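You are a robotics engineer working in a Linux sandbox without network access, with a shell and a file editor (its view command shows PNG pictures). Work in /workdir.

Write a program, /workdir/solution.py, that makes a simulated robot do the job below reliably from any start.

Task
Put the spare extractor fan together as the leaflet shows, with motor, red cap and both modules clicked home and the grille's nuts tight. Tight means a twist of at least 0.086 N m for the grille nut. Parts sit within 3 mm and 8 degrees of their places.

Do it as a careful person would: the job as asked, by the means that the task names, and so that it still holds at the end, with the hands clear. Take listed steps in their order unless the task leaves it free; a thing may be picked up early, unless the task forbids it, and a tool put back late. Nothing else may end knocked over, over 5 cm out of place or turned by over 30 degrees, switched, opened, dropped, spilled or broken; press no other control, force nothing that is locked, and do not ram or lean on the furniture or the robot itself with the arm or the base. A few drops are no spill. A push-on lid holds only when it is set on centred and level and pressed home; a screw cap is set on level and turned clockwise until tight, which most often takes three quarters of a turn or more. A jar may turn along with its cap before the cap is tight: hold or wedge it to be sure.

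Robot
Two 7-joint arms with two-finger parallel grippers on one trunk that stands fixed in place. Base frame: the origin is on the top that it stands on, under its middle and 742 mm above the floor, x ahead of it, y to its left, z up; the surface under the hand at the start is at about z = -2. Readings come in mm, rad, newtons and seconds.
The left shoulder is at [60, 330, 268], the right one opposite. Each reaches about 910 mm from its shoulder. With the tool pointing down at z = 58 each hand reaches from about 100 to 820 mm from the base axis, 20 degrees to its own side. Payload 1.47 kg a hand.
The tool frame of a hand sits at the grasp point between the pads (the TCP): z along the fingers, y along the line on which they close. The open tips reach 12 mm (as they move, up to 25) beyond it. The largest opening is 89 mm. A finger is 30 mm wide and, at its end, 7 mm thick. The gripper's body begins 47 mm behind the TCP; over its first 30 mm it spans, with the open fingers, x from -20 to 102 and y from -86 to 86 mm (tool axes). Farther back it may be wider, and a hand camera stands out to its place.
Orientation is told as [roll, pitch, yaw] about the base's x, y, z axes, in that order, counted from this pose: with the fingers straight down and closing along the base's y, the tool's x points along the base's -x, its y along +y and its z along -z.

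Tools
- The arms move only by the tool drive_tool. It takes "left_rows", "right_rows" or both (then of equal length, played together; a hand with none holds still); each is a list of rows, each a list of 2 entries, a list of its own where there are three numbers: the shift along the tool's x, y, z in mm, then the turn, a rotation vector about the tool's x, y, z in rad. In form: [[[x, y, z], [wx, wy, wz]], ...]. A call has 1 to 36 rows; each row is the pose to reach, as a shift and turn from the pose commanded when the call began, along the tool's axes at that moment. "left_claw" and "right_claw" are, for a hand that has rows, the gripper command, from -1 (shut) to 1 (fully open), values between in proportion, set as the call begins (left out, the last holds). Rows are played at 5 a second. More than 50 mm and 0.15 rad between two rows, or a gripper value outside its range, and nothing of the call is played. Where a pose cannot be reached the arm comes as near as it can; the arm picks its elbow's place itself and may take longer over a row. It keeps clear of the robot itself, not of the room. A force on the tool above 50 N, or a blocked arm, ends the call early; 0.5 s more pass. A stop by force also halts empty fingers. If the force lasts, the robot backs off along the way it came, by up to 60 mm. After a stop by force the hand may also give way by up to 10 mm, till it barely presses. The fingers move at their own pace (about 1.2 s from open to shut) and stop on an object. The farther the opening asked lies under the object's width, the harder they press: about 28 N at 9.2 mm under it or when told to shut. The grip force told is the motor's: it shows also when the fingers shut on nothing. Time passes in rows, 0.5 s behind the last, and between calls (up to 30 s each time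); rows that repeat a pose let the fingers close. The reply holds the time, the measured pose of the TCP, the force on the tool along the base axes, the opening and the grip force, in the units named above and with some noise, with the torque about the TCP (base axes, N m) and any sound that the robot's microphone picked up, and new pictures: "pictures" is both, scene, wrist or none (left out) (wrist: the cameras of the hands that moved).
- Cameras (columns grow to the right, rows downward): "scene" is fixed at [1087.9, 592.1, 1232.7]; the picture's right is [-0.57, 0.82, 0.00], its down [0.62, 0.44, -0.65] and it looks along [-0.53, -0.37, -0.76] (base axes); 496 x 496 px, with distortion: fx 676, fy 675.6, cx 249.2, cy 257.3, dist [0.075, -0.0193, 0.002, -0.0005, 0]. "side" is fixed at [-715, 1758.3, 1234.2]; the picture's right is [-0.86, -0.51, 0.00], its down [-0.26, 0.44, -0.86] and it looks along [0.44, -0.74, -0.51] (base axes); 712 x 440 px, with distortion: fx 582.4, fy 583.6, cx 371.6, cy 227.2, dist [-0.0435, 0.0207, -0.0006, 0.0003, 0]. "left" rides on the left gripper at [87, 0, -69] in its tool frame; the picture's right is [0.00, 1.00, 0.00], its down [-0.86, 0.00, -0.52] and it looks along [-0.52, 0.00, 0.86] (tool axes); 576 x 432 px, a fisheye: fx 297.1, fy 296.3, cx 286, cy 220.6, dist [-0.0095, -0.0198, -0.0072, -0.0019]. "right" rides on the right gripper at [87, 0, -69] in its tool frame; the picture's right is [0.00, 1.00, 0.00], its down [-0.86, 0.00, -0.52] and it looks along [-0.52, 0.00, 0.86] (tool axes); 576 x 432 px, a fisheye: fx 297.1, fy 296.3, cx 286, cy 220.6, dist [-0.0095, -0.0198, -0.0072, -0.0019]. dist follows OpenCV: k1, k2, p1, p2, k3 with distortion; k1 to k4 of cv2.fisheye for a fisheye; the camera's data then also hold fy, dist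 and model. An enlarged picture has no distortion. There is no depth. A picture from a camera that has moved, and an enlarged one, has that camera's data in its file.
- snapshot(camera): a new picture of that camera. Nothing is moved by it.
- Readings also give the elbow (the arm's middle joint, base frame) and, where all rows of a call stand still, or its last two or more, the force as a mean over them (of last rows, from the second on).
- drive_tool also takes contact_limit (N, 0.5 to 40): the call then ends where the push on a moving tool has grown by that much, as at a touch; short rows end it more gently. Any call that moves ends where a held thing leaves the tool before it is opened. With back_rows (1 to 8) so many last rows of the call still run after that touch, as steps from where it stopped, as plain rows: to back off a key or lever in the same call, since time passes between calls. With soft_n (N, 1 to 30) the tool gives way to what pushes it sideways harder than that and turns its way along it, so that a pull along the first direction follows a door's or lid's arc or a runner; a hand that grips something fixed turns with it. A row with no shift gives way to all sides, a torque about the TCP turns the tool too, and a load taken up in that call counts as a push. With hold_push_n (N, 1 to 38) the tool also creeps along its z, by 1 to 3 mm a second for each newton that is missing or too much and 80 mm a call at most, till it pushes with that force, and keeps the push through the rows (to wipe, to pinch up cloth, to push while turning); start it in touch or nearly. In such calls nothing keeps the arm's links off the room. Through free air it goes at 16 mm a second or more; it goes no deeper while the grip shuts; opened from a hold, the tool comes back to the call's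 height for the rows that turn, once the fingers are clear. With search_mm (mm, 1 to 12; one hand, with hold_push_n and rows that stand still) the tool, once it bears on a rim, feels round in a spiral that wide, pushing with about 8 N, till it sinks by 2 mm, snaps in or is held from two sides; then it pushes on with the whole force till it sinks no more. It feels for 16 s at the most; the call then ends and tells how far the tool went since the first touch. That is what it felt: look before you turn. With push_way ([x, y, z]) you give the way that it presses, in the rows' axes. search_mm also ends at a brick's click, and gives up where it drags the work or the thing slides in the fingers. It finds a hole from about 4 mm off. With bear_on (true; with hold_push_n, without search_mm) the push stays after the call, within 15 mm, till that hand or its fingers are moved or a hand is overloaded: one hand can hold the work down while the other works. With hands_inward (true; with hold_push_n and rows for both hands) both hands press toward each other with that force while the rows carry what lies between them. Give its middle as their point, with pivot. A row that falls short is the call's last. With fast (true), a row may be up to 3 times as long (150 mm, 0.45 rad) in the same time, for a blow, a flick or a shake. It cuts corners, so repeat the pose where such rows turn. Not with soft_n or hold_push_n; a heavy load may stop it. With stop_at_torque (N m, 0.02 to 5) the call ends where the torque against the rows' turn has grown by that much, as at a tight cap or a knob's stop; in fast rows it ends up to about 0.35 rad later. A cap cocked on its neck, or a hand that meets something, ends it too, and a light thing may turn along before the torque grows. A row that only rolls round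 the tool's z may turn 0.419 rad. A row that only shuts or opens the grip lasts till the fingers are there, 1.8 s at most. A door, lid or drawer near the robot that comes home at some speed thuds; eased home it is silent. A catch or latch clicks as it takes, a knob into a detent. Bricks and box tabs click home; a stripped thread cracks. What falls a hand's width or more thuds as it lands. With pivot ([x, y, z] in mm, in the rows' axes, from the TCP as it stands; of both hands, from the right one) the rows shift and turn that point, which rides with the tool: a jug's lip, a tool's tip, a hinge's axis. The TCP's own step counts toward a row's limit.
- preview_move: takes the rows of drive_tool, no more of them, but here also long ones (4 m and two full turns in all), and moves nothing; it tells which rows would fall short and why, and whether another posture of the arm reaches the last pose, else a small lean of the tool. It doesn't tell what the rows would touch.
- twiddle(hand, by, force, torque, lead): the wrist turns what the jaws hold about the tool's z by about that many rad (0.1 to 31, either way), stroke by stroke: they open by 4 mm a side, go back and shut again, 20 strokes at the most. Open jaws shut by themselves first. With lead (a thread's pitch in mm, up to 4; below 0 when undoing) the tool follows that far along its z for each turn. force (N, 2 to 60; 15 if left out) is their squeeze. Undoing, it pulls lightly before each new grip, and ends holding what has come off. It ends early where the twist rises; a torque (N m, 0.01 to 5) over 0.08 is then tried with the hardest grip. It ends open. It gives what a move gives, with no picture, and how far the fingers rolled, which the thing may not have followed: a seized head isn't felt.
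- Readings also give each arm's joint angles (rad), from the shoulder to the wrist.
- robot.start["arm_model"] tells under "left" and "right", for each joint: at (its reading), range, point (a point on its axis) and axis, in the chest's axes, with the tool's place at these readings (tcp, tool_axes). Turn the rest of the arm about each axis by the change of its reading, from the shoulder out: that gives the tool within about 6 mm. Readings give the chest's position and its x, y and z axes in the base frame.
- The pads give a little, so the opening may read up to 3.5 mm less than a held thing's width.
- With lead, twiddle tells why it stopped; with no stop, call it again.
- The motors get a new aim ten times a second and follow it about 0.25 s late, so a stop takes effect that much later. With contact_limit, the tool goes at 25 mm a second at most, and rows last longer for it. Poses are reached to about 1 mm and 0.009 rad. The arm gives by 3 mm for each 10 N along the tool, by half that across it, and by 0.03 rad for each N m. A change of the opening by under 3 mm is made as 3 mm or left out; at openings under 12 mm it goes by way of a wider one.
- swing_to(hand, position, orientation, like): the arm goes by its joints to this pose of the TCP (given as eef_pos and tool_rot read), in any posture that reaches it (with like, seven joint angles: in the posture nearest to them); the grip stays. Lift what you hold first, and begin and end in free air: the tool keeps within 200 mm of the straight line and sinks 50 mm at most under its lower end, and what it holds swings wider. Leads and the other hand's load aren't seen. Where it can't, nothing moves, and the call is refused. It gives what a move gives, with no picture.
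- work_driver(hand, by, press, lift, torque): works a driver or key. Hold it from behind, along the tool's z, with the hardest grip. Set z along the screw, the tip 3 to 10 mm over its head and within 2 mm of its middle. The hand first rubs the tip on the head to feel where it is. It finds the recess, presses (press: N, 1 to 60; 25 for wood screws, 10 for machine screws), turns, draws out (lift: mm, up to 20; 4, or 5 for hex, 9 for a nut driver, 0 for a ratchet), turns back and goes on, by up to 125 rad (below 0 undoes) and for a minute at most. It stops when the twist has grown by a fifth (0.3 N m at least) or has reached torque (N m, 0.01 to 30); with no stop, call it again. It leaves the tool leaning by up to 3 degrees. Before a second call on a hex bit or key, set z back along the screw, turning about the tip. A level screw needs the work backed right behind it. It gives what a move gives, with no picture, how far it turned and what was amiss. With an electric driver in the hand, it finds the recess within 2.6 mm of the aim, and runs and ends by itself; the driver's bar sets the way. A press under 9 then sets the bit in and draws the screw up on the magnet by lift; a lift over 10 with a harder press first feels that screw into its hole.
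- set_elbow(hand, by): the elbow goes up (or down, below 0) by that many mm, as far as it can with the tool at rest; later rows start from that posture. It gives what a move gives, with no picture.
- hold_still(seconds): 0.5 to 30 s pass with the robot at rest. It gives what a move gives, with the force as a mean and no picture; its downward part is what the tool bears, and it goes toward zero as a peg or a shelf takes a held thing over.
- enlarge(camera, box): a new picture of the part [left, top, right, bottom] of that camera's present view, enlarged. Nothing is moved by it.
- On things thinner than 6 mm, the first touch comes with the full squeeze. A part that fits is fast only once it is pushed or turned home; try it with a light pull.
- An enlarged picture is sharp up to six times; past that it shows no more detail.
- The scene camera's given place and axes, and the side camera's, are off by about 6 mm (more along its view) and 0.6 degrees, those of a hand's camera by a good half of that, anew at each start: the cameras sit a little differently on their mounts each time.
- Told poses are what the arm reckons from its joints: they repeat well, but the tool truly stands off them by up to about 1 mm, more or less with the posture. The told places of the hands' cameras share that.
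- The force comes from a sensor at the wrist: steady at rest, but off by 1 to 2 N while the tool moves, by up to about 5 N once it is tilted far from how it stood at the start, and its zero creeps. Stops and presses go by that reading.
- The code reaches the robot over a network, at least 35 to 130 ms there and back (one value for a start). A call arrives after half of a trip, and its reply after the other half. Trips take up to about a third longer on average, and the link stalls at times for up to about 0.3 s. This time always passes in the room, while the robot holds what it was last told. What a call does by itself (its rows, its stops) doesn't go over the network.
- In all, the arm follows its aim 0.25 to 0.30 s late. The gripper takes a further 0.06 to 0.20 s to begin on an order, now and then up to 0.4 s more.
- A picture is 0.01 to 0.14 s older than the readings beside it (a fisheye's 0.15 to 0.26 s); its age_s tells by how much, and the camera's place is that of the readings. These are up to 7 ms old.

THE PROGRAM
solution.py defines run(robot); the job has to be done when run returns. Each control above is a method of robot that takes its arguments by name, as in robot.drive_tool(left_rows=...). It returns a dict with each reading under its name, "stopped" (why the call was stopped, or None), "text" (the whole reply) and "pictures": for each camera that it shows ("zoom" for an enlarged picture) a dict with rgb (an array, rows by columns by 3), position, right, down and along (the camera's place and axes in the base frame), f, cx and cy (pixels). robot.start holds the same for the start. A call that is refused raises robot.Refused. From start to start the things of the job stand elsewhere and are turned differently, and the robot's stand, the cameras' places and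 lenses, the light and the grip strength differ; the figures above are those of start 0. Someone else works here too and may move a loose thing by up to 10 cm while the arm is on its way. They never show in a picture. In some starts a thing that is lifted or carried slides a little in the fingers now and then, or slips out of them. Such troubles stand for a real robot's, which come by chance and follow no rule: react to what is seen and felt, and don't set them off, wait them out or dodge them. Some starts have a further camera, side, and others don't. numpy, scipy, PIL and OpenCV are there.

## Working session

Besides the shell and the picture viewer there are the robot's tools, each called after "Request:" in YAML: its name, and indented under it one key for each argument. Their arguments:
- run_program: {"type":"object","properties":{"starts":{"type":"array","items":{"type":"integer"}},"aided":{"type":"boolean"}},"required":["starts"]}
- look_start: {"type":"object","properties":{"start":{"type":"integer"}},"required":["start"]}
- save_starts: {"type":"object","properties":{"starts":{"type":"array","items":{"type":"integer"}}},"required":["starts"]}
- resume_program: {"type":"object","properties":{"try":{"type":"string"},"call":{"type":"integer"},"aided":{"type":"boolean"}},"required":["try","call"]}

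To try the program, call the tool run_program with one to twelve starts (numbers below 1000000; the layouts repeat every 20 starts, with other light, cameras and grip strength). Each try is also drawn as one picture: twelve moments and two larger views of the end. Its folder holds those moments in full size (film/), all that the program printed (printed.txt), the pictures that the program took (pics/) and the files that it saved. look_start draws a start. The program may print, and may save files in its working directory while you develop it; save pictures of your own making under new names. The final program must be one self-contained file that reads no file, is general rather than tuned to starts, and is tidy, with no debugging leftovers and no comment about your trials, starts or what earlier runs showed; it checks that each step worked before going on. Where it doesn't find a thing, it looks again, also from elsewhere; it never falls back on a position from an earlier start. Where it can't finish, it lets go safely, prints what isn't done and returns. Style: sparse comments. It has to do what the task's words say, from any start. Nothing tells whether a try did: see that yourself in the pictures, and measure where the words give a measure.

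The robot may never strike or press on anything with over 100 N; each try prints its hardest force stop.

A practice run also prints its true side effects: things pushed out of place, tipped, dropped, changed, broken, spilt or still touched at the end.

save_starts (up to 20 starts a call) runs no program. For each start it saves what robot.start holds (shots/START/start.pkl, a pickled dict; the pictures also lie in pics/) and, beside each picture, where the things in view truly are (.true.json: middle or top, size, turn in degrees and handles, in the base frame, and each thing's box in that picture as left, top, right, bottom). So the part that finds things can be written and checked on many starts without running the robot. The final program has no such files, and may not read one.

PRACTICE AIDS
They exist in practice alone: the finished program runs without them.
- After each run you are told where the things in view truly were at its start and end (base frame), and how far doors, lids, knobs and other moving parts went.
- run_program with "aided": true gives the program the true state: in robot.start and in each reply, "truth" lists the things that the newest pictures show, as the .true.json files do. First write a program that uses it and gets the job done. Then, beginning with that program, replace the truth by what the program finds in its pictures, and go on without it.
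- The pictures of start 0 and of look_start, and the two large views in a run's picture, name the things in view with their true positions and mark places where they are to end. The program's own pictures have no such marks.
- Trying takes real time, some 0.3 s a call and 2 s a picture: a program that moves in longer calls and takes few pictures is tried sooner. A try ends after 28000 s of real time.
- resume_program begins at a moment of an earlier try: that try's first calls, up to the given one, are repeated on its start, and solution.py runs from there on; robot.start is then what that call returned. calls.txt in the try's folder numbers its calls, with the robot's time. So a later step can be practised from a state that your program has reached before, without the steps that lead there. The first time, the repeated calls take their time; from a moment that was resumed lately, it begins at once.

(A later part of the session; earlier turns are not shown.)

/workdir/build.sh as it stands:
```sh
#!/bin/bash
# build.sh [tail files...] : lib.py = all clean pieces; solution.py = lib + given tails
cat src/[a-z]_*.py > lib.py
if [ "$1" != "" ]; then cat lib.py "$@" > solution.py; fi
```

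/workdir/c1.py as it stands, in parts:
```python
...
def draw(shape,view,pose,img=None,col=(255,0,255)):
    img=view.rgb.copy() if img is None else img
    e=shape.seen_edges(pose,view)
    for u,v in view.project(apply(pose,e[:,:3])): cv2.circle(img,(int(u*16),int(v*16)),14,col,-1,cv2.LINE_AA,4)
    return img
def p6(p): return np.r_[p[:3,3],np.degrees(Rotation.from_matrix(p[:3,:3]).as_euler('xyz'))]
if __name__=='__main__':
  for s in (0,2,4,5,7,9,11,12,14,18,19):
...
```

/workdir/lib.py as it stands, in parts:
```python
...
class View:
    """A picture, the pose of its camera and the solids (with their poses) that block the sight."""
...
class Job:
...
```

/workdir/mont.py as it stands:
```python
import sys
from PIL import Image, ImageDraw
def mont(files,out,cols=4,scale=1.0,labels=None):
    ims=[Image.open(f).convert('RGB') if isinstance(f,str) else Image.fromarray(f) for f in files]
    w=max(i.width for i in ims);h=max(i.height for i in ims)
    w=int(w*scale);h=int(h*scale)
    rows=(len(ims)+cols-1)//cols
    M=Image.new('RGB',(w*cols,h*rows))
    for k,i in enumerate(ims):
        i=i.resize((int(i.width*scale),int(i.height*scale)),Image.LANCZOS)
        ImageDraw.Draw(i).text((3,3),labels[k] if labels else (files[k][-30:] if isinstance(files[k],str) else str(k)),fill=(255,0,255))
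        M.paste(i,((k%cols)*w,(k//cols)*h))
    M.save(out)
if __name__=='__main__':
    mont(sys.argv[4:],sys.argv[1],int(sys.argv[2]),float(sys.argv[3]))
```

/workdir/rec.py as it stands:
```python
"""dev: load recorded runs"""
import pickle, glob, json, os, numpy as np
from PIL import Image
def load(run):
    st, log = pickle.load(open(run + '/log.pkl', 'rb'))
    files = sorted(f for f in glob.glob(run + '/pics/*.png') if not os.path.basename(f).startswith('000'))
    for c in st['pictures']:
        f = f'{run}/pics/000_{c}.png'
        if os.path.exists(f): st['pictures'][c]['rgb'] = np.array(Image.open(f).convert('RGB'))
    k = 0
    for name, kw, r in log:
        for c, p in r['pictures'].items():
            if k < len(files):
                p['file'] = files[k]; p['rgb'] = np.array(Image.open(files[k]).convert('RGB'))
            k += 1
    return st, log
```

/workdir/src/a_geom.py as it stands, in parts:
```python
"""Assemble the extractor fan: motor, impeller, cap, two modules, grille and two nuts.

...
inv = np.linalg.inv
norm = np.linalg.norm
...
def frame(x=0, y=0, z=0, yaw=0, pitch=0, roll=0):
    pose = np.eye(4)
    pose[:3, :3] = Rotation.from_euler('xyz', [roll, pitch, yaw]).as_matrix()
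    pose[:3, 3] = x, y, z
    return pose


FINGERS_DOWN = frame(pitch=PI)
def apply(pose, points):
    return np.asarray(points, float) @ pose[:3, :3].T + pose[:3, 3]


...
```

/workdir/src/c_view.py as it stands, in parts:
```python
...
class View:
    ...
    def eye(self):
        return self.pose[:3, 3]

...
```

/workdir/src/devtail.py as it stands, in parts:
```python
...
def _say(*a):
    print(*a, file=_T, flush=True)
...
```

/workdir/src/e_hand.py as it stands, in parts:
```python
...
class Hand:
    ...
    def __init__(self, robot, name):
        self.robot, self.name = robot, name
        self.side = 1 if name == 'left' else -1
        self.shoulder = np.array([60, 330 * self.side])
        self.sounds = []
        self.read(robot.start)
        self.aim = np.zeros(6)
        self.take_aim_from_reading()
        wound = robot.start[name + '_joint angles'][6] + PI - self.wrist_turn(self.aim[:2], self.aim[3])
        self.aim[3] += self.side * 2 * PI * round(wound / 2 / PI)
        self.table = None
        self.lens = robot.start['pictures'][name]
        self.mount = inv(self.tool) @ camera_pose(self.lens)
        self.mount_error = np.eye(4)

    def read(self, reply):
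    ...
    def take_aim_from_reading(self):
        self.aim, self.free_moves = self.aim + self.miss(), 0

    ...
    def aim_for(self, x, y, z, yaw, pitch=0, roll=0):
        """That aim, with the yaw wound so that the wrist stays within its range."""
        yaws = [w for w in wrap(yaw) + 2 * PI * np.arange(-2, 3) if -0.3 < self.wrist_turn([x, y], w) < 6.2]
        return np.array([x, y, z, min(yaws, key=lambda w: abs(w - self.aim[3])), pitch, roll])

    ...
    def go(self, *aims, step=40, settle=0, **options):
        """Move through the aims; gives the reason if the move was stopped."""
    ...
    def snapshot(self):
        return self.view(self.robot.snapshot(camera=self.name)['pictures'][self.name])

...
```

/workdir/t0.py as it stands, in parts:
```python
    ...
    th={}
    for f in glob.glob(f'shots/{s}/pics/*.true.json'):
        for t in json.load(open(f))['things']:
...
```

```bash
cd /workdir && tail -n +18 runs/009_start0/trace.txt | cut -c1-260 | head -80; cat > show.py <<'EOF'
"""show.py run cols scale items... ; item = fN (fit) or N (call)"""
import sys,pickle
from c1 import *
import lib
run=sys.argv[1]; st,log=rec.load('runs/'+run); fits=pickle.load(open(f'runs/{run}/fits.pkl','rb'))
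SH={s.name:s for s in vars(lib).values() if isinstance(s,Shape)}
pic=lambda n:list(log[n-1][2]['pictures'].values())[0]
L=[];lab=[]
for it in sys.argv[4:]:
    if it[0]=='f':
        who,name,p0,p,sh,vs=fits[int(it[1:])]
        for n,pose,bl in vs[-1:]:
            L.append(draw(SH[name],View(pic(n),pose,bl),p)); lab.append(f'{it} c{n} {who} {sh:.2f}')
    else: L.append(pic(int(it))['rgb']); lab.append(it)
mont(L,'v/m.png',int(sys.argv[2]),float(sys.argv[3]),lab)
EOF
```

```text
20 R  rows=6 > 346.8 59.8 159.1 | 0.0 -0.003 -2.449 F 0.29 0.0 0.09 Tz -0.01 w 89.0
    fit 7 locate_housing housing 346.8 59.6 -4.2 0.1 0.0 3.1 1.00
22 R  rows=28 claw=1.0 > 335.0 -160.4 299.8 | 0.0 0.178 0.253 F -0.07 0.11 -0.3 Tz 0.0 w 89.0
24 R  rows=8 claw=1.0 > 335.0 -300.2 300.0 | -0.002 0.183 -0.189 F -0.15 -0.33 -0.36 Tz -0.02 w 89.0
    fit 8 find_part grille 333.5 -209.1 -0.0 -0.2 -0.2 8.6 0.98
27 R  rows=23 claw=1.0 > 333.8 -209.8 189.5 | -0.002 -0.004 -2.351 F 0.38 0.05 -0.22 Tz 0.01 w 89.0
    fit 9 take grille 333.0 -208.7 0.4 -0.0 0.1 8.6 0.88
29 R  rows=5 > 334.1 -209.1 81.5 | -0.002 -0.002 -2.349 F 0.56 0.13 -0.31 Tz 0.0 w 89.0
    fit 10 take grille 332.8 -208.7 0.1 0.0 0.2 8.6 0.92
    fit 11 take grille 332.8 -208.7 0.2 0.0 0.2 8.6 0.91
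31 R  rows=4 claw=0.35 > 332.8 -208.9 73.4 | -0.002 -0.002 -2.349 F 0.09 -0.12 0.0 Tz 0.0 w 60.2
32 R  rows=4 contact_limit=6 > 333.1 -208.7 55.6 | -0.002 -0.002 -2.349 F 0.0 -0.2 0.1 Tz 0.01 w 60.2
33 R  rows=2 claw=-0.37 > 332.8 -208.9 55.6 | 0.0 0.005 -2.349 F 0.24 -0.21 0.44 Tz -0.09 w 39.7
34 L  rows=14 claw=1.0 > 357.2 274.1 220.4 | -0.749 0.3 0.1 F 0.24 0.54 -0.41 Tz 0.01 w 89.0
    fit 12 run housing 346.9 60.6 -1.7 -0.0 -0.1 3.2 1.00
37 R  rows=18 > 347.1 59.5 154.3 | 0.001 0.009 -2.449 F 0.34 0.06 -1.15 Tz 0.01 w 39.7
38 R  rows=3 > 347.1 59.4 145.4 | 0.001 0.009 -2.449 F 0.23 -0.01 -1.35 Tz 0.0 w 39.7
    fit 13 run grille 347.5 60.2 92.1 -0.0 -0.2 3.1 0.98
rel 0.6 -0.6 93.8 0.0 -0.2 -0.1
    fit 14 run grille 347.6 58.9 90.0 0.1 -0.1 3.0 0.93
exp 347.4 59.6 89.9 0.1 -0.2 2.9
41 R  rows=10 contact_limit=4 > 347.1 59.8 130.6 | 0.001 0.009 -2.449 F 0.0 0.0 -1.1 Tz 0.01 w 39.7
h 29.336337537672065
42 R  rows=7 contact_limit=4 > 347.0 59.8 121.3 | 0.001 0.009 -2.449 F 0.0 0.0 -1.1 Tz 0.0 w 39.7
h 20.036337537672082
43 R  rows=7 contact_limit=4 > 347.5 59.8 111.7 | 0.001 0.009 -2.449 F 0.2 0.0 -0.9 Tz 0.01 w 39.7
h 10.436337537672081
44 R  rows=9 contact_limit=4 > 347.2 59.8 101.0 | 0.0 0.009 -2.449 F -0.6 -0.6 2.7 Tz -0.11 w 39.7
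h -0.263690210546649
    fit 15 run grille 347.7 60.3 48.0 0.0 -0.1 3.2 0.97
rel 0.8 -0.4 49.7 0.1 -0.1 0.0
46 R  rows=2 claw=0.17 > 347.1 59.8 99.0 | 0.0 0.009 -2.449 F 0.06 -0.39 1.06 Tz 0.0 w 51.5
47 R  rows=5 > 346.8 59.5 180.4 | 0.0 0.009 -2.449 F -0.01 -0.45 0.49 Tz 0.0 w 51.8
    fit 16 run grille 347.7 60.4 48.1 -0.1 -0.0 3.2 0.93
rel 0.8 -0.3 49.8 -0.0 0.0 -0.0
    fit 17 locate_housing grille 347.8 59.6 45.8 0.1 0.1 3.1 0.92
50 L  rows=14 claw=1.0 > 320.2 440.2 300.5 | -0.002 -0.003 0.798 F 0.05 0.5 0.45 Tz 0.0 w 89.0
51 R  rows=27 claw=1.0 > 335.3 -159.7 300.4 | -0.004 0.183 0.253 F -0.31 0.14 -0.13 Tz -0.02 w 89.0
53 R  rows=8 claw=1.0 > 334.9 -299.7 300.3 | 0.003 0.176 -0.19 F -0.34 -0.31 -0.34 Tz -0.03 w 89.0
    fit 18 find_part nut 219.3 -276.9 0.0 -0.0 0.0 0.0 0.76
56 R  rows=13 claw=1.0 > 219.3 -277.0 189.3 | 0.001 0.001 -1.049 F 0.37 0.02 -0.19 Tz 0.0 w 89.0
    fit 19 take nut 219.1 -276.4 0.5 0.0 0.0 -2.2 0.92
58 R  rows=6 > 219.7 -276.2 53.7 | 0.0 0.0 -1.084 F 0.15 -1.48 -0.65 Tz 0.0 w 89.0
    fit 20 take nut 219.6 -277.0 -1.1 -0.3 -0.7 -6.1 0.92
    fit 21 take nut 219.4 -276.7 -0.6 -0.1 -0.5 1.4 0.92
60 R  rows=4 claw=0.03 > 220.0 -276.4 53.2 | 0.0 -0.002 -1.08 F 0.2 0.1 0.2 Tz 0.0 w 46.1 right hand out of reach, approached as far as the arm can: row 1 (row 1: joint 2, 4 at its end (1 is at the shoulder); short by 8.0 mm and 0.052 rad)
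Traceback (most recent call last):
  File "solution.py", line 884, in run
    _run(_REC)
    ~~~~^^^^^^
  File "solution.py", line 834, in run
    held = j.take(R, step); _say('held', _p6(FINGERS_DOWN @ held))
  File "solution.py", line 742, in take
    self.move(hand, over(shape.height + 5), opening=width + 20, settle=3)
    ~~~~~~~~~^^^^^^^^^^^^^^^^^^^^^^^^^^^^^^^^^^^^^^^^^^^^^^^^^^^^^^^^^^^^
  File "solution.py", line 603, in move
    raise Mishap(f'the {hand.name} hand was stopped: {stopped}')
<run_path>.Mishap: the right hand was stopped: out of reach
```

```bash
cd /workdir && python3 - <<'EOF'
import rec, numpy as np
st,log=rec.load('runs/009_start0')
m=st['arm_model']
print(m.keys()); 
for k,v in m['right'].items():
    if k=='joints':
        for j in v: print(j)
    else: print(k,v)
for i,(n,kw,r) in enumerate(log):
    if 'right_rows' in kw and i>45: print(i+1,r['right_eef_pos'],r['right_joint angles'],r['right_elbow'])
print(log[-1][2]['text'])
EOF
python3 show.py 009_start0 4 0.8 f12 f13 f14 f15 52 54 f18 f21
```

```text
dict_keys(['left', 'right'])
at [1.15401, -0.2707, -0.63809, 2.07904, -0.1679, 1.28491, -2.55883]
range [[-3.05433, 3.05433], [-2.02458, 2.05949], [-3.05433, 3.05433], [-0.05236, 3.15905], [-3.05433, 3.05433], [-1.65806, 3.10669], [-3.05433, 3.05433]]
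point [[60.0, -330.0, 0.0], [60.0, -330.0, 0.0], [28.3, -401.6, 282.4], [73.3, -377.1, 293.6], [373.1, -195.7, 270.6], [373.1, -195.7, 270.6], [436.7, -154.0, 173.7]]
axis [[0.0, 0.0, 1.0], [-0.9144, 0.4048, 0.0], [-0.1082, -0.2445, 0.9636], [-0.5022, 0.85, 0.1592], [0.8022, 0.5267, -0.2813], [-0.5491, 0.8357, -0.0011], [0.0013, -0.0005, -1.0]]
slides [False, False, False, False, False, False, False]
tcp [436.9, -154.1, 23.9]
tool_axes [[-1.0, 0.0014, -0.0013], [0.0014, 1.0, -0.0005], [0.0013, -0.0005, -1.0]]
47 [346.8, 59.5, 180.4] [0.756, 0.093, 0.187, 2.077, -0.023, 0.965, 0.262] [110.0, -269.0, 555.0]
51 [335.3, -159.7, 300.4] [0.941, -0.405, -0.347, 2.178, -0.07, 1.518, -2.752] [33.0, -397.2, 556.9]
53 [334.9, -299.7, 300.3] [0.717, -0.641, -0.483, 2.306, -0.188, 1.574, -2.595] [-27.8, -439.2, 531.0]
56 [219.3, -277.0, 189.3] [0.387, -1.234, -0.056, 2.965, -0.052, 1.408, -1.717] [-179.0, -431.0, 414.1]
58 [219.7, -276.2, 53.7] [1.127, -2.018, -1.477, 3.161, -1.468, 2.016, -0.909] [-7.2, -592.9, 145.9]
60 [220.0, -276.4, 53.2] [1.126, -2.016, -1.48, 3.161, -1.471, 2.014, -0.915] [-7.8, -593.0, 145.9]
time: 101.0
left_eef_pos: [320.2, 440.2, 300.5]
left_tool_rot: [-0.002, -0.003, 0.798]
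left_wrist_force: [-0.3, 0.1, 0.3]
left_wrist_torque: [-0.03, -0.04, 0.0]
left_width: 89.0
left_grasp_force: 0.1
left_joint angles: [1.012, -1.244, -0.749, 2.344, -0.738, 1.845, -1.864]
left_elbow: [-50.0, 574.0, 397.9]
right_eef_pos: [220.0, -276.4, 53.2]
right_tool_rot: [0.0, -0.002, -1.08]
right_wrist_force: [0.2, 0.1, 0.2]
right_wrist_torque: [-0.02, 0.01, 0.0]
right_width: 46.1
right_grasp_force: 0.1
right_joint angles: [1.126, -2.016, -1.48, 3.161, -1.471, 2.014, -0.915]
right_elbow: [-7.8, -593.0, 145.9]
right hand out of reach, approached as far as the arm can: row 1 (row 1: joint 2, 4 at its end (1 is at the shoulder); short by 8.0 mm and 0.052 rad)
right joints allow a turn about the tool's z of: [3.84, -1.047]
chest position: [-0.0, -0.1, 268.1]
chest axes: [[1.0, 0.0, 0.0], [0.0, 1.0, 0.0], [0.0, 0.0, 1.0]]
```

View /workdir/v/m.png

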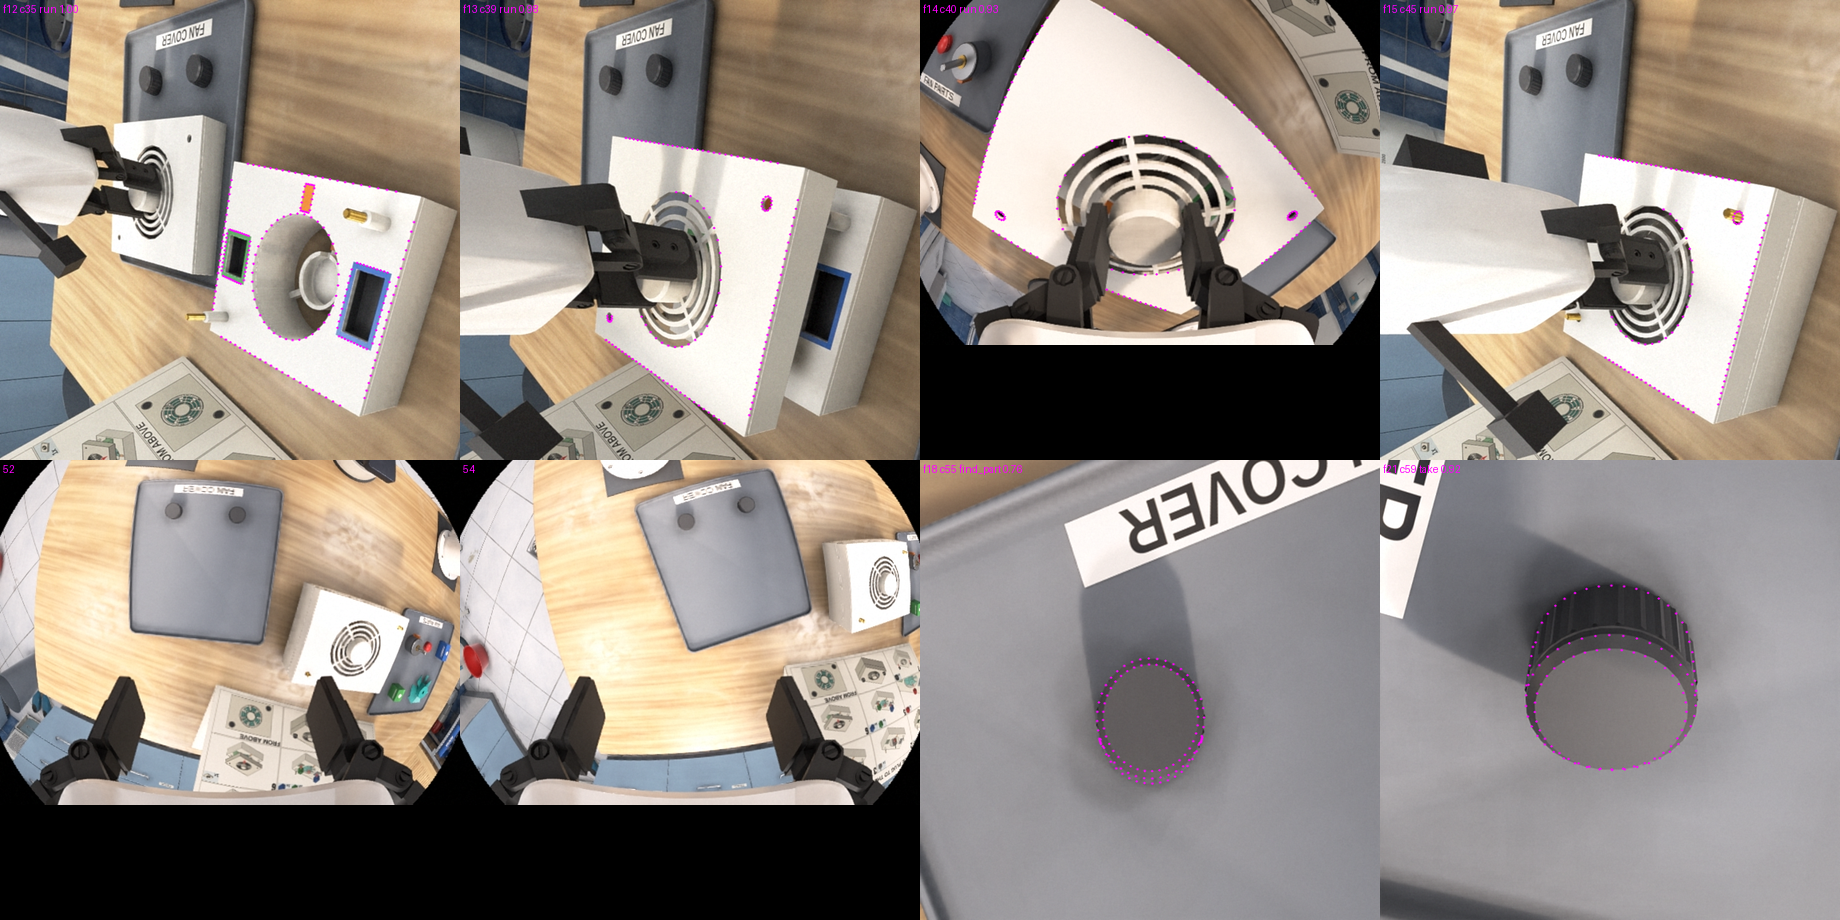

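```bash
cd /workdir && cat > arm.py <<'EOF'
from c1 import *
import glob,json,pickle
st,log=rec.load('runs/009_start0')
M={k:np.array(v,float) for k,v in st['arm_model']['right'].items()}
def fk(q):
    T=np.eye(4); pts=[]
    for i in range(7):
        pts.append(apply(T,M['point'][i]))
        R=np.eye(4); R[:3,:3]=Rotation.from_rotvec(M['axis'][i]*(q[i]-M['at'][i])).as_matrix()
        T=T@frame(*M['point'][i])@R@frame(*-M['point'][i])
    t=np.eye(4); t[:3,:3]=M['tool_axes'].T; t[:3,3]=M['tcp']
    return frame(z=268)@T@t,np.array(pts)+[0,0,268]
def ik(T,q0):
    def res(q):
        t,_=fk(q); return np.r_[t[:3,3]-T[:3,3],300*Rotation.from_matrix(t[:3,:3].T@T[:3,:3]).as_rotvec(),0.5*q[2]]
    s=least_squares(res,q0,bounds=M['range'].T); return s.x,norm(s.fun[:6])
def layout(s):
    T={}
    for f in glob.glob(f'shots/{s}/pics/*.true.json'):
        d=json.load(open(f)); d=d['things'] if isinstance(d,dict) else d
        for t in d:
            k=t['name']
            if 'nut' in k and k in T and norm(np.subtract(T[k]['centre'],t['centre']))>20: k+='2'
            T.setdefault(k,t)
    return T
if __name__=='__main__':
    for r in (120,140,160,180,190,200,210,220,240,260,300,500,560,650,690,710):
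        T=frame(60+r,-330,25,-1.57)@FINGERS_DOWN
        q,e=ik(T,[0,-.3,0,2.5,0,.9,-1.5]); q2,e2=ik(T,[0,-.3,0,2.5,3,-.9,1.5])
        print(r,q,round(e,1),fk(q)[1][3],'| flip',q2,round(e2,1))
    for s in range(20):
        o=[]
        for k,t in layout(s).items():
            if any(w in k for w in('motor','impeller','module','grille','housing')):
                c=np.array(t['centre'][:2]); d=sorted([norm(c-[60,330]),norm(c-[60,-330])])
                if d[0]<240: o.append(f"{k.split()[-1]} {d[0]:.0f}/{d[1]:.0f}")
        print(s,o)
EOF
python3 arm.py
```

```text
120 [ 0.77 -2.02 -1.62  3.16 -1.54  2.09 -0.75] 41.5 [ -92.42 -549.7   137.27] | flip [ 0.23 -0.17 -0.18  2.95  3.05 -0.36  1.7 ] 0.0
140 [ 0.77 -1.91 -1.62  3.16 -1.57  1.95 -0.77] 27.1 [-102.37 -558.72  168.44] | flip [ 0.34 -0.11 -0.29  2.88  3.05 -0.36  1.7 ] 0.0
160 [ 0.77 -1.75 -1.59  3.16 -1.57  1.77 -0.78] 12.3 [-110.82 -568.07  215.71] | flip [ 0.66 -0.05 -0.62  2.82  3.05 -0.37  1.69] 0.0
180 [ 0.72 -1.08 -1.31  3.16 -1.32  1.07 -0.83] 0.0 [ -96.39 -533.84  418.28] | flip [ 1.7  -0.48 -1.38  2.87  2.18 -0.59  2.79] 0.0
190 [ 0.57 -0.69 -1.    3.16 -1.02  0.68 -0.98] 0.0 [ -55.37 -456.18  511.65] | flip [-0.69  0.05  0.73  2.71  3.05 -0.39  1.68] 0.0
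200 [ 0.39 -0.52 -0.68  3.16 -0.7   0.51 -1.16] 0.0 [ -29.01 -402.1   542.73] | flip [-0.46  0.07  0.49  2.68  3.05 -0.4   1.68] 0.0
210 [-0.   -0.42 -0.    3.16  0.    0.4  -1.57] 0.0 [ -10.53 -329.98  557.18] | flip [-0.34  0.1   0.37  2.64  3.05 -0.41  1.68] 0.0
220 [-0.   -0.37 -0.    3.12  0.    0.38 -1.57] 0.0 [   3.94 -329.98  560.33] | flip [-0.27  0.12  0.3   2.61  3.05 -0.42  1.68] 0.0
240 [-0.   -0.28 -0.    3.06  0.    0.36 -1.57] 0.0 [  29.47 -329.98  564.08] | flip [-0.2   0.17  0.22  2.54  3.05 -0.44  1.67] 0.0
260 [-0.   -0.21 -0.    2.99  0.    0.36 -1.57] 0.0 [  51.67 -329.98  565.54] | flip [-0.16  0.22  0.18  2.47  3.05 -0.47  1.67] 0.0
300 [-0.   -0.08 -0.    2.86 -0.    0.36 -1.57] 0.0 [  89.61 -329.99  564.18] | flip [-0.11  0.31  0.14  2.32  3.05 -0.52  1.67] 0.0
500 [-0.    0.43 -0.    2.12 -0.    0.59 -1.57] 0.0 [ 228.93 -330.    513.07] | flip [-0.05  0.87  0.09  1.36  3.05 -0.92  1.63] 0.0
560 [-0.    0.58 -0.    1.86 -0.    0.7  -1.57] 0.0 [ 264.5  -330.    484.28] | flip [-0.03  1.17  0.09  0.8   3.05 -1.17  1.61] 0.0
650 [-0.    0.86 -0.    1.37 -0.    0.91 -1.57] 0.0 [ 315.8  -330.01  420.19] | flip [-0.18  1.55  1.54  0.46  1.58 -1.46  1.86] 57.4
690 [-0.    1.03 -0.    1.06 -0.    1.05 -1.57] 0.0 [ 338.12 -330.01  374.06] | flip [-0.18  1.54  1.52  0.46  1.57 -1.39  1.86] 87.9
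710 [-0.    1.16 -0.    0.83 -0.    1.16 -1.57] 0.0 [ 349.24 -330.01  338.26] | flip [-0.18  1.54  1.51  0.46  1.58 -1.36  1.86] 103.1
0 ['nut 209/527', 'nut2 167/626']
1 ['nut 197/573', 'nut2 159/668']
2 ['motor 147/634', 'cap 140/702', 'module 163/769', 'nut 231/522', 'nut2 186/621']
3 ['motor 227/611', 'cap 210/677', 'module 213/743', 'nut 179/569', 'nut2 177/669']
4 ['nut 188/655', 'nut2 180/746']
5 ['motor 204/567', 'cap 168/633', 'module 154/698', 'nut 178/589', 'nut2 158/687']
6 ['motor 226/662', 'nut2 175/582']
7 ['nut 207/635', 'nut2 196/728']
8 ['motor 215/624', 'cap 211/693', 'module 227/761', 'nut2 176/582']
9 ['motor 233/618', 'cap 233/687', 'nut 180/580', 'nut2 184/679']
10 ['nut2 217/644']
11 ['motor 197/575', 'cap 162/640', 'module 150/705', 'nut 218/547', 'nut2 146/633']
12 ['module 205/622', 'nut 202/659', 'nut2 213/756']
13 ['cap 217/598', 'module 192/663', 'nut 217/650', 'nut2 234/748']
14 ['nut2 188/553']
15 ['motor 223/615', 'cap 196/677', 'module 191/740', 'nut2 238/668']
16 ['motor 207/675', 'cap 211/742', 'module 235/808', 'nut2 232/564']
17 ['cap 232/613', 'module 215/679', 'nut 163/607', 'nut2 162/706']
18 ['motor 237/644', 'cap 237/713', 'nut2 191/597']
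19 ['nut2 171/596']
```

```bash
cd /workdir && cat runs/009_start0/calls.txt | sed -n '50,56p' | cut -c1-150; cat > src/x2.py <<'EOF'


def run(robot):
    j = Job(robot); L, R = j.left, j.right
    def J(): _say('   J', R.reply['right_joint angles'], R.reply['right_elbow'], R.reply['time'])
    def prev(aim):
        m = inv(frame(*R.aim) @ FINGERS_DOWN) @ frame(*aim) @ FINGERS_DOWN
        robot.preview_move(right_rows=[[m[:3, 3].tolist(), Rotation.from_matrix(m[:3, :3]).as_rotvec().tolist()]])
    R.go(R.aim_for(300, -440, 170, -1.9)); J()
    prev([300, -300, 30, -1.9, 0, 0]); prev([205, -330, 30, -1.9, 0, 0]); prev([190, -330, 30, -1.9, 0, 0]); prev([200, 430, 30, -0.5, 0, 0])
    q = np.array(R.reply['right_joint angles'])
    for x, y, z, yaw in ((300, -440, 170, -1.9), (260, -400, 120, -1.9), (200, -330, 100, -1.9)):
        try:
            R.read(robot.swing_to(hand='right', position=[x, y, z], orientation=[0, 0, yaw], like=[-0.4, 0.0, 0.0, 2.2, 3.0, -0.9, 1.6])); J()
            R.take_aim_from_reading()
            if abs(R.reply['right_joint angles'][4]) > 1.6: break
        except robot.Refused as e:
            _say('refused', e)
    robot.snapshot(camera='scene')
    for a in ([205, -330, 190, -1.9], [205, -330, 60, -1.9], [205, -330, 36, -1.9], [205, -330, 36, -1.2], [205, -330, 140, -1.2], [400, -10, 140, -0.6],[290, 130, 140, -0.3], [335, -300, 250, -0.3]):
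        R.go(np.r_[a, 0, 0], opening=50); J()
        if a[2] == 36: robot.snapshot(camera='scene')
EOF
sed -i "s/self.lens = robot.start\['pictures'\]\[name\]/self.lens = robot.start['pictures'].get(name) or robot.snapshot(camera=name)['pictures'][name]/" src/e_hand.py
./build.sh src/x2.py src/devtail.py
```

```text
50 85.0 s drive_tool
51 91.0 s drive_tool
52 91.1 s snapshot
53 93.3 s drive_tool
54 93.4 s snapshot
55 93.7 s enlarge
56 97.0 s drive_tool
```

Request:
resume_program:
  try: "009_start0"
  call: 53

```text
start 0: the program ran to its end; ended at 115 s after 19 calls; force stops 0; side effects: none; picture: runs/010_start0/film.png
truly, at the start (base frame, mm): spare fan housing middle [346.0, 60.0, 43.0], turned -87.0 degrees; fan impeller middle [419.0, 393.0, 13.0], turned -83.0 degrees; fan grille middle [332.0, -208.0, 24.0], turned -81.0 degrees; fan motor middle [313.0, 262.0, 33.0], turned -83.0 degrees; impeller cap middle [306.0, 332.0, 9.0], turned -83.0 degrees; timer module middle [297.0, 401.0, 19.0], turned -83.0 degrees; damp sensor module middle [434.0, 278.0, 19.0], turned -83.0 degrees; grille nut middle [203.0, -177.0, 10.0], turned -81.0 degrees; grille nut middle [218.0, -276.0, 10.0], turned -81.0 degrees; fan leaflet middle [617.0, 66.0, 130.0], turned -95.0 degrees; fan parts tray middle [366.0, 335.0, 4.0], turned -83.0 degrees; fan cover tray middle [287.0, -215.0, 4.0], turned -81.0 degrees
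truly, at the end (base frame, mm): spare fan housing middle [346.0, 60.0, 43.0], turned -87.0 degrees; fan impeller middle [419.0, 393.0, 13.0], turned -83.0 degrees; fan grille middle [347.0, 60.0, 70.0], turned -87.0 degrees; fan motor middle [313.0, 262.0, 33.0], turned -83.0 degrees; impeller cap middle [306.0, 332.0, 9.0], turned -83.0 degrees; timer module middle [297.0, 401.0, 19.0], turned -83.0 degrees; damp sensor module middle [434.0, 278.0, 19.0], turned -83.0 degrees; grille nut middle [203.0, -177.0, 10.0], turned -81.0 degrees; grille nut middle [218.0, -276.0, 10.0], turned -81.0 degrees; fan cover tray middle [287.0, -215.0, 4.0], turned -81.0 degrees; fan parts tray middle [366.0, 335.0, 4.0], turned -83.0 degrees
wall 27 cpu 0
```

```bash
cd /workdir && cut -c1-700 runs/010_start0/trace.txt; python3 mont.py v/m.png 3 1.2 runs/010_start0/pics/*scene.png
```

```text
3 R  rows=14 > 299.4 -440.2 170.5 | -0.005 -0.005 -1.904 F 0.3 0.1 0.2 Tz 0.0 w 89.0
   J [0.007, -0.744, -0.421, 2.787, -0.323, 1.08, -1.389] [-103.0, -353.0, 516.0] 97.0
4 preview_move {'stopped': None, 'text': 'every row is in reach', 'every row is in reach': '', 'pictures': {}}
5 preview_move {'stopped': None, 'text': 'right hand would fall short: row 1 (row 1: joint 2, 4 at its end (1 is at the shoulder); short by 40.0 mm and 0.0 rad; no clear posture reaches the last pose from here; it does with the tool turned by [0.087, 0.244, 0.0] rad about the base axes)', 'right hand would fall short': 'row 1 (row 1: joint 2, 4 at its end (1 is at the shoulder); short by 40.0 mm and 0.0 rad; no clear posture reaches the last pose from here; it does with the tool turned by [0.087, 0.244, 0.0] rad about the base axes)', 'pictures': {}}
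6 preview_move {'stopped': None, 'text': 'right hand would fall short: row 1 (row 1: joint 2, 4 at its end (1 is at the shoulder); short by 54.0 mm and 0.0 rad; no clear posture reaches the last pose from here)', 'right hand would fall short': 'row 1 (row 1: joint 2, 4 at its end (1 is at the shoulder); short by 54.0 mm and 0.0 rad; no clear posture reaches the last pose from here)', 'pictures': {}}
7 preview_move {'stopped': None, 'text': "right hand would fall short: row 1 (row 1: the arm would meet the robot's body; short by 179.0 mm and 0.279 rad; no clear posture reaches the last pose from here; it does with the tool turned by [0.506, 0.157, 0.0] rad about the base axes)", 'right hand would fall short': "row 1 (row 1: the arm would meet the robot's body; short by 179.0 mm and 0.279 rad; no clear posture reaches the last pose from here; it does with the tool turned by [0.506, 0.157, 0.0] rad about the base axes)", 'pictures': {}}
8 R swing_to position=[300, -440, 170] orientation=[0, 0, -1.9] like=[-0.4, 0.0, 0.0, 2.2, 3.0, -0.9, 1.6] > 300.0 -439.7 170.0 | 0.0 0.002 -1.897 F 0.1 -0.1 0.2 Tz -0.01 w 89.0
   J [0.113, -0.122, -0.501, 2.335, 3.07, -0.915, 1.557] [73.1, -354.1, 564.2] 102.4
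10 R  rows=4 claw=0.12 > 204.6 -329.8 189.5 | 0.004 -0.002 -1.899 F 0.0 0.0 0.4 Tz 0.0 w 49.9
   J [0.225, -0.583, -0.131, 2.676, 3.054, -1.044, 2.058] [-52.9, -363.2, 541.1] 103.9
11 R  rows=4 claw=0.12 > 205.0 -330.3 59.6 | -0.004 0.0 -1.908 F -0.1 -0.3 0.3 Tz 0.0 w 49.9
   J [0.227, -0.234, -0.185, 2.854, 3.058, -0.524, 2.026] [45.0, -342.9, 565.0] 105.3
12 R  rows=1 claw=0.12 > 204.9 -330.4 48.1 | -0.002 0.0 -1.908 F 0.0 0.0 0.3 Tz 0.0 w 49.9 right hand out of reach, approached as far as the arm can: row 1 (row 1: the arm would meet the robot's body; short by 12.0 mm and 0.0 rad)
   J [0.229, -0.188, -0.192, 2.861, 3.063, -0.469, 2.016] [58.1, -340.8, 565.0] 106.2
14 R  rows=6 claw=0.12 > 204.9 -330.5 48.1 | -0.002 0.0 -1.897 F -0.1 -0.1 0.3 Tz 0.0 w 49.9 right hand out of reach, approached as far as the arm can: row 1 (row 1: the arm would meet the robot's body; short by 2.0 mm and 0.105 rad)
   J [0.23, -0.19, -0.194, 2.861, 3.063, -0.469, 2.009] [58.1, -340.8, 565.0] 107.1
16 R  rows=6 claw=0.12 > 204.9 -330.1 64.6 | 0.0 0.0 -1.768 F 0.2 0.0 0.3 Tz 0.0 w 49.9 right hand out of reach, approached as far as the arm can: row 2 (row 2: the arm would meet the robot's body; short by 14.0 mm and 0.105 rad)
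   J [0.258, -0.26, -0.208, 2.854, 3.04, -0.545, 1.913] [37.8, -346.8, 564.0] 108.2
17 R  rows=10 claw=0.12 > 392.7 -27.6 136.1 | 0.0 0.007 -0.668 F 0.0 0.1 0.3 Tz 0.01 w 49.6 right hand out of reach, approached as far as the arm can: row 10 (row 10: joint 1 at its end (1 is at the shoulder); short by 19.0 mm and 0.07 rad)
   J [3.06, -1.203, -1.571, 1.717, 1.941, -1.513, 2.295] [337.1, -300.0, 374.0] 111.5
18 R  rows=5 claw=0.12 > 393.2 -27.1 136.4 | 0.003 0.007 -0.668 F 0.0 -0.1 0.4 Tz 0.01 w 49.9 right hand out of reach, approached as far as the arm can: row 1 (row 1: joint 1 at its end (1 is at the shoulder); short by 37.0 mm and 0.07 rad)
   J [3.061, -1.201, -1.571, 1.716, 1.941, -1.511, 2.293] [337.1, -300.0, 374.0] 112.3
19 R  rows=8 claw=0.12 > 332.7 -299.7 249.9 | 0.006 -0.005 -0.304 F 0.1 0.0 0.4 Tz 0.01 w 49.9
   J [1.85, -0.876, -1.056, 2.244, 2.402, -1.461, 1.4] [161.0, -518.0, 474.9] 114.6
```

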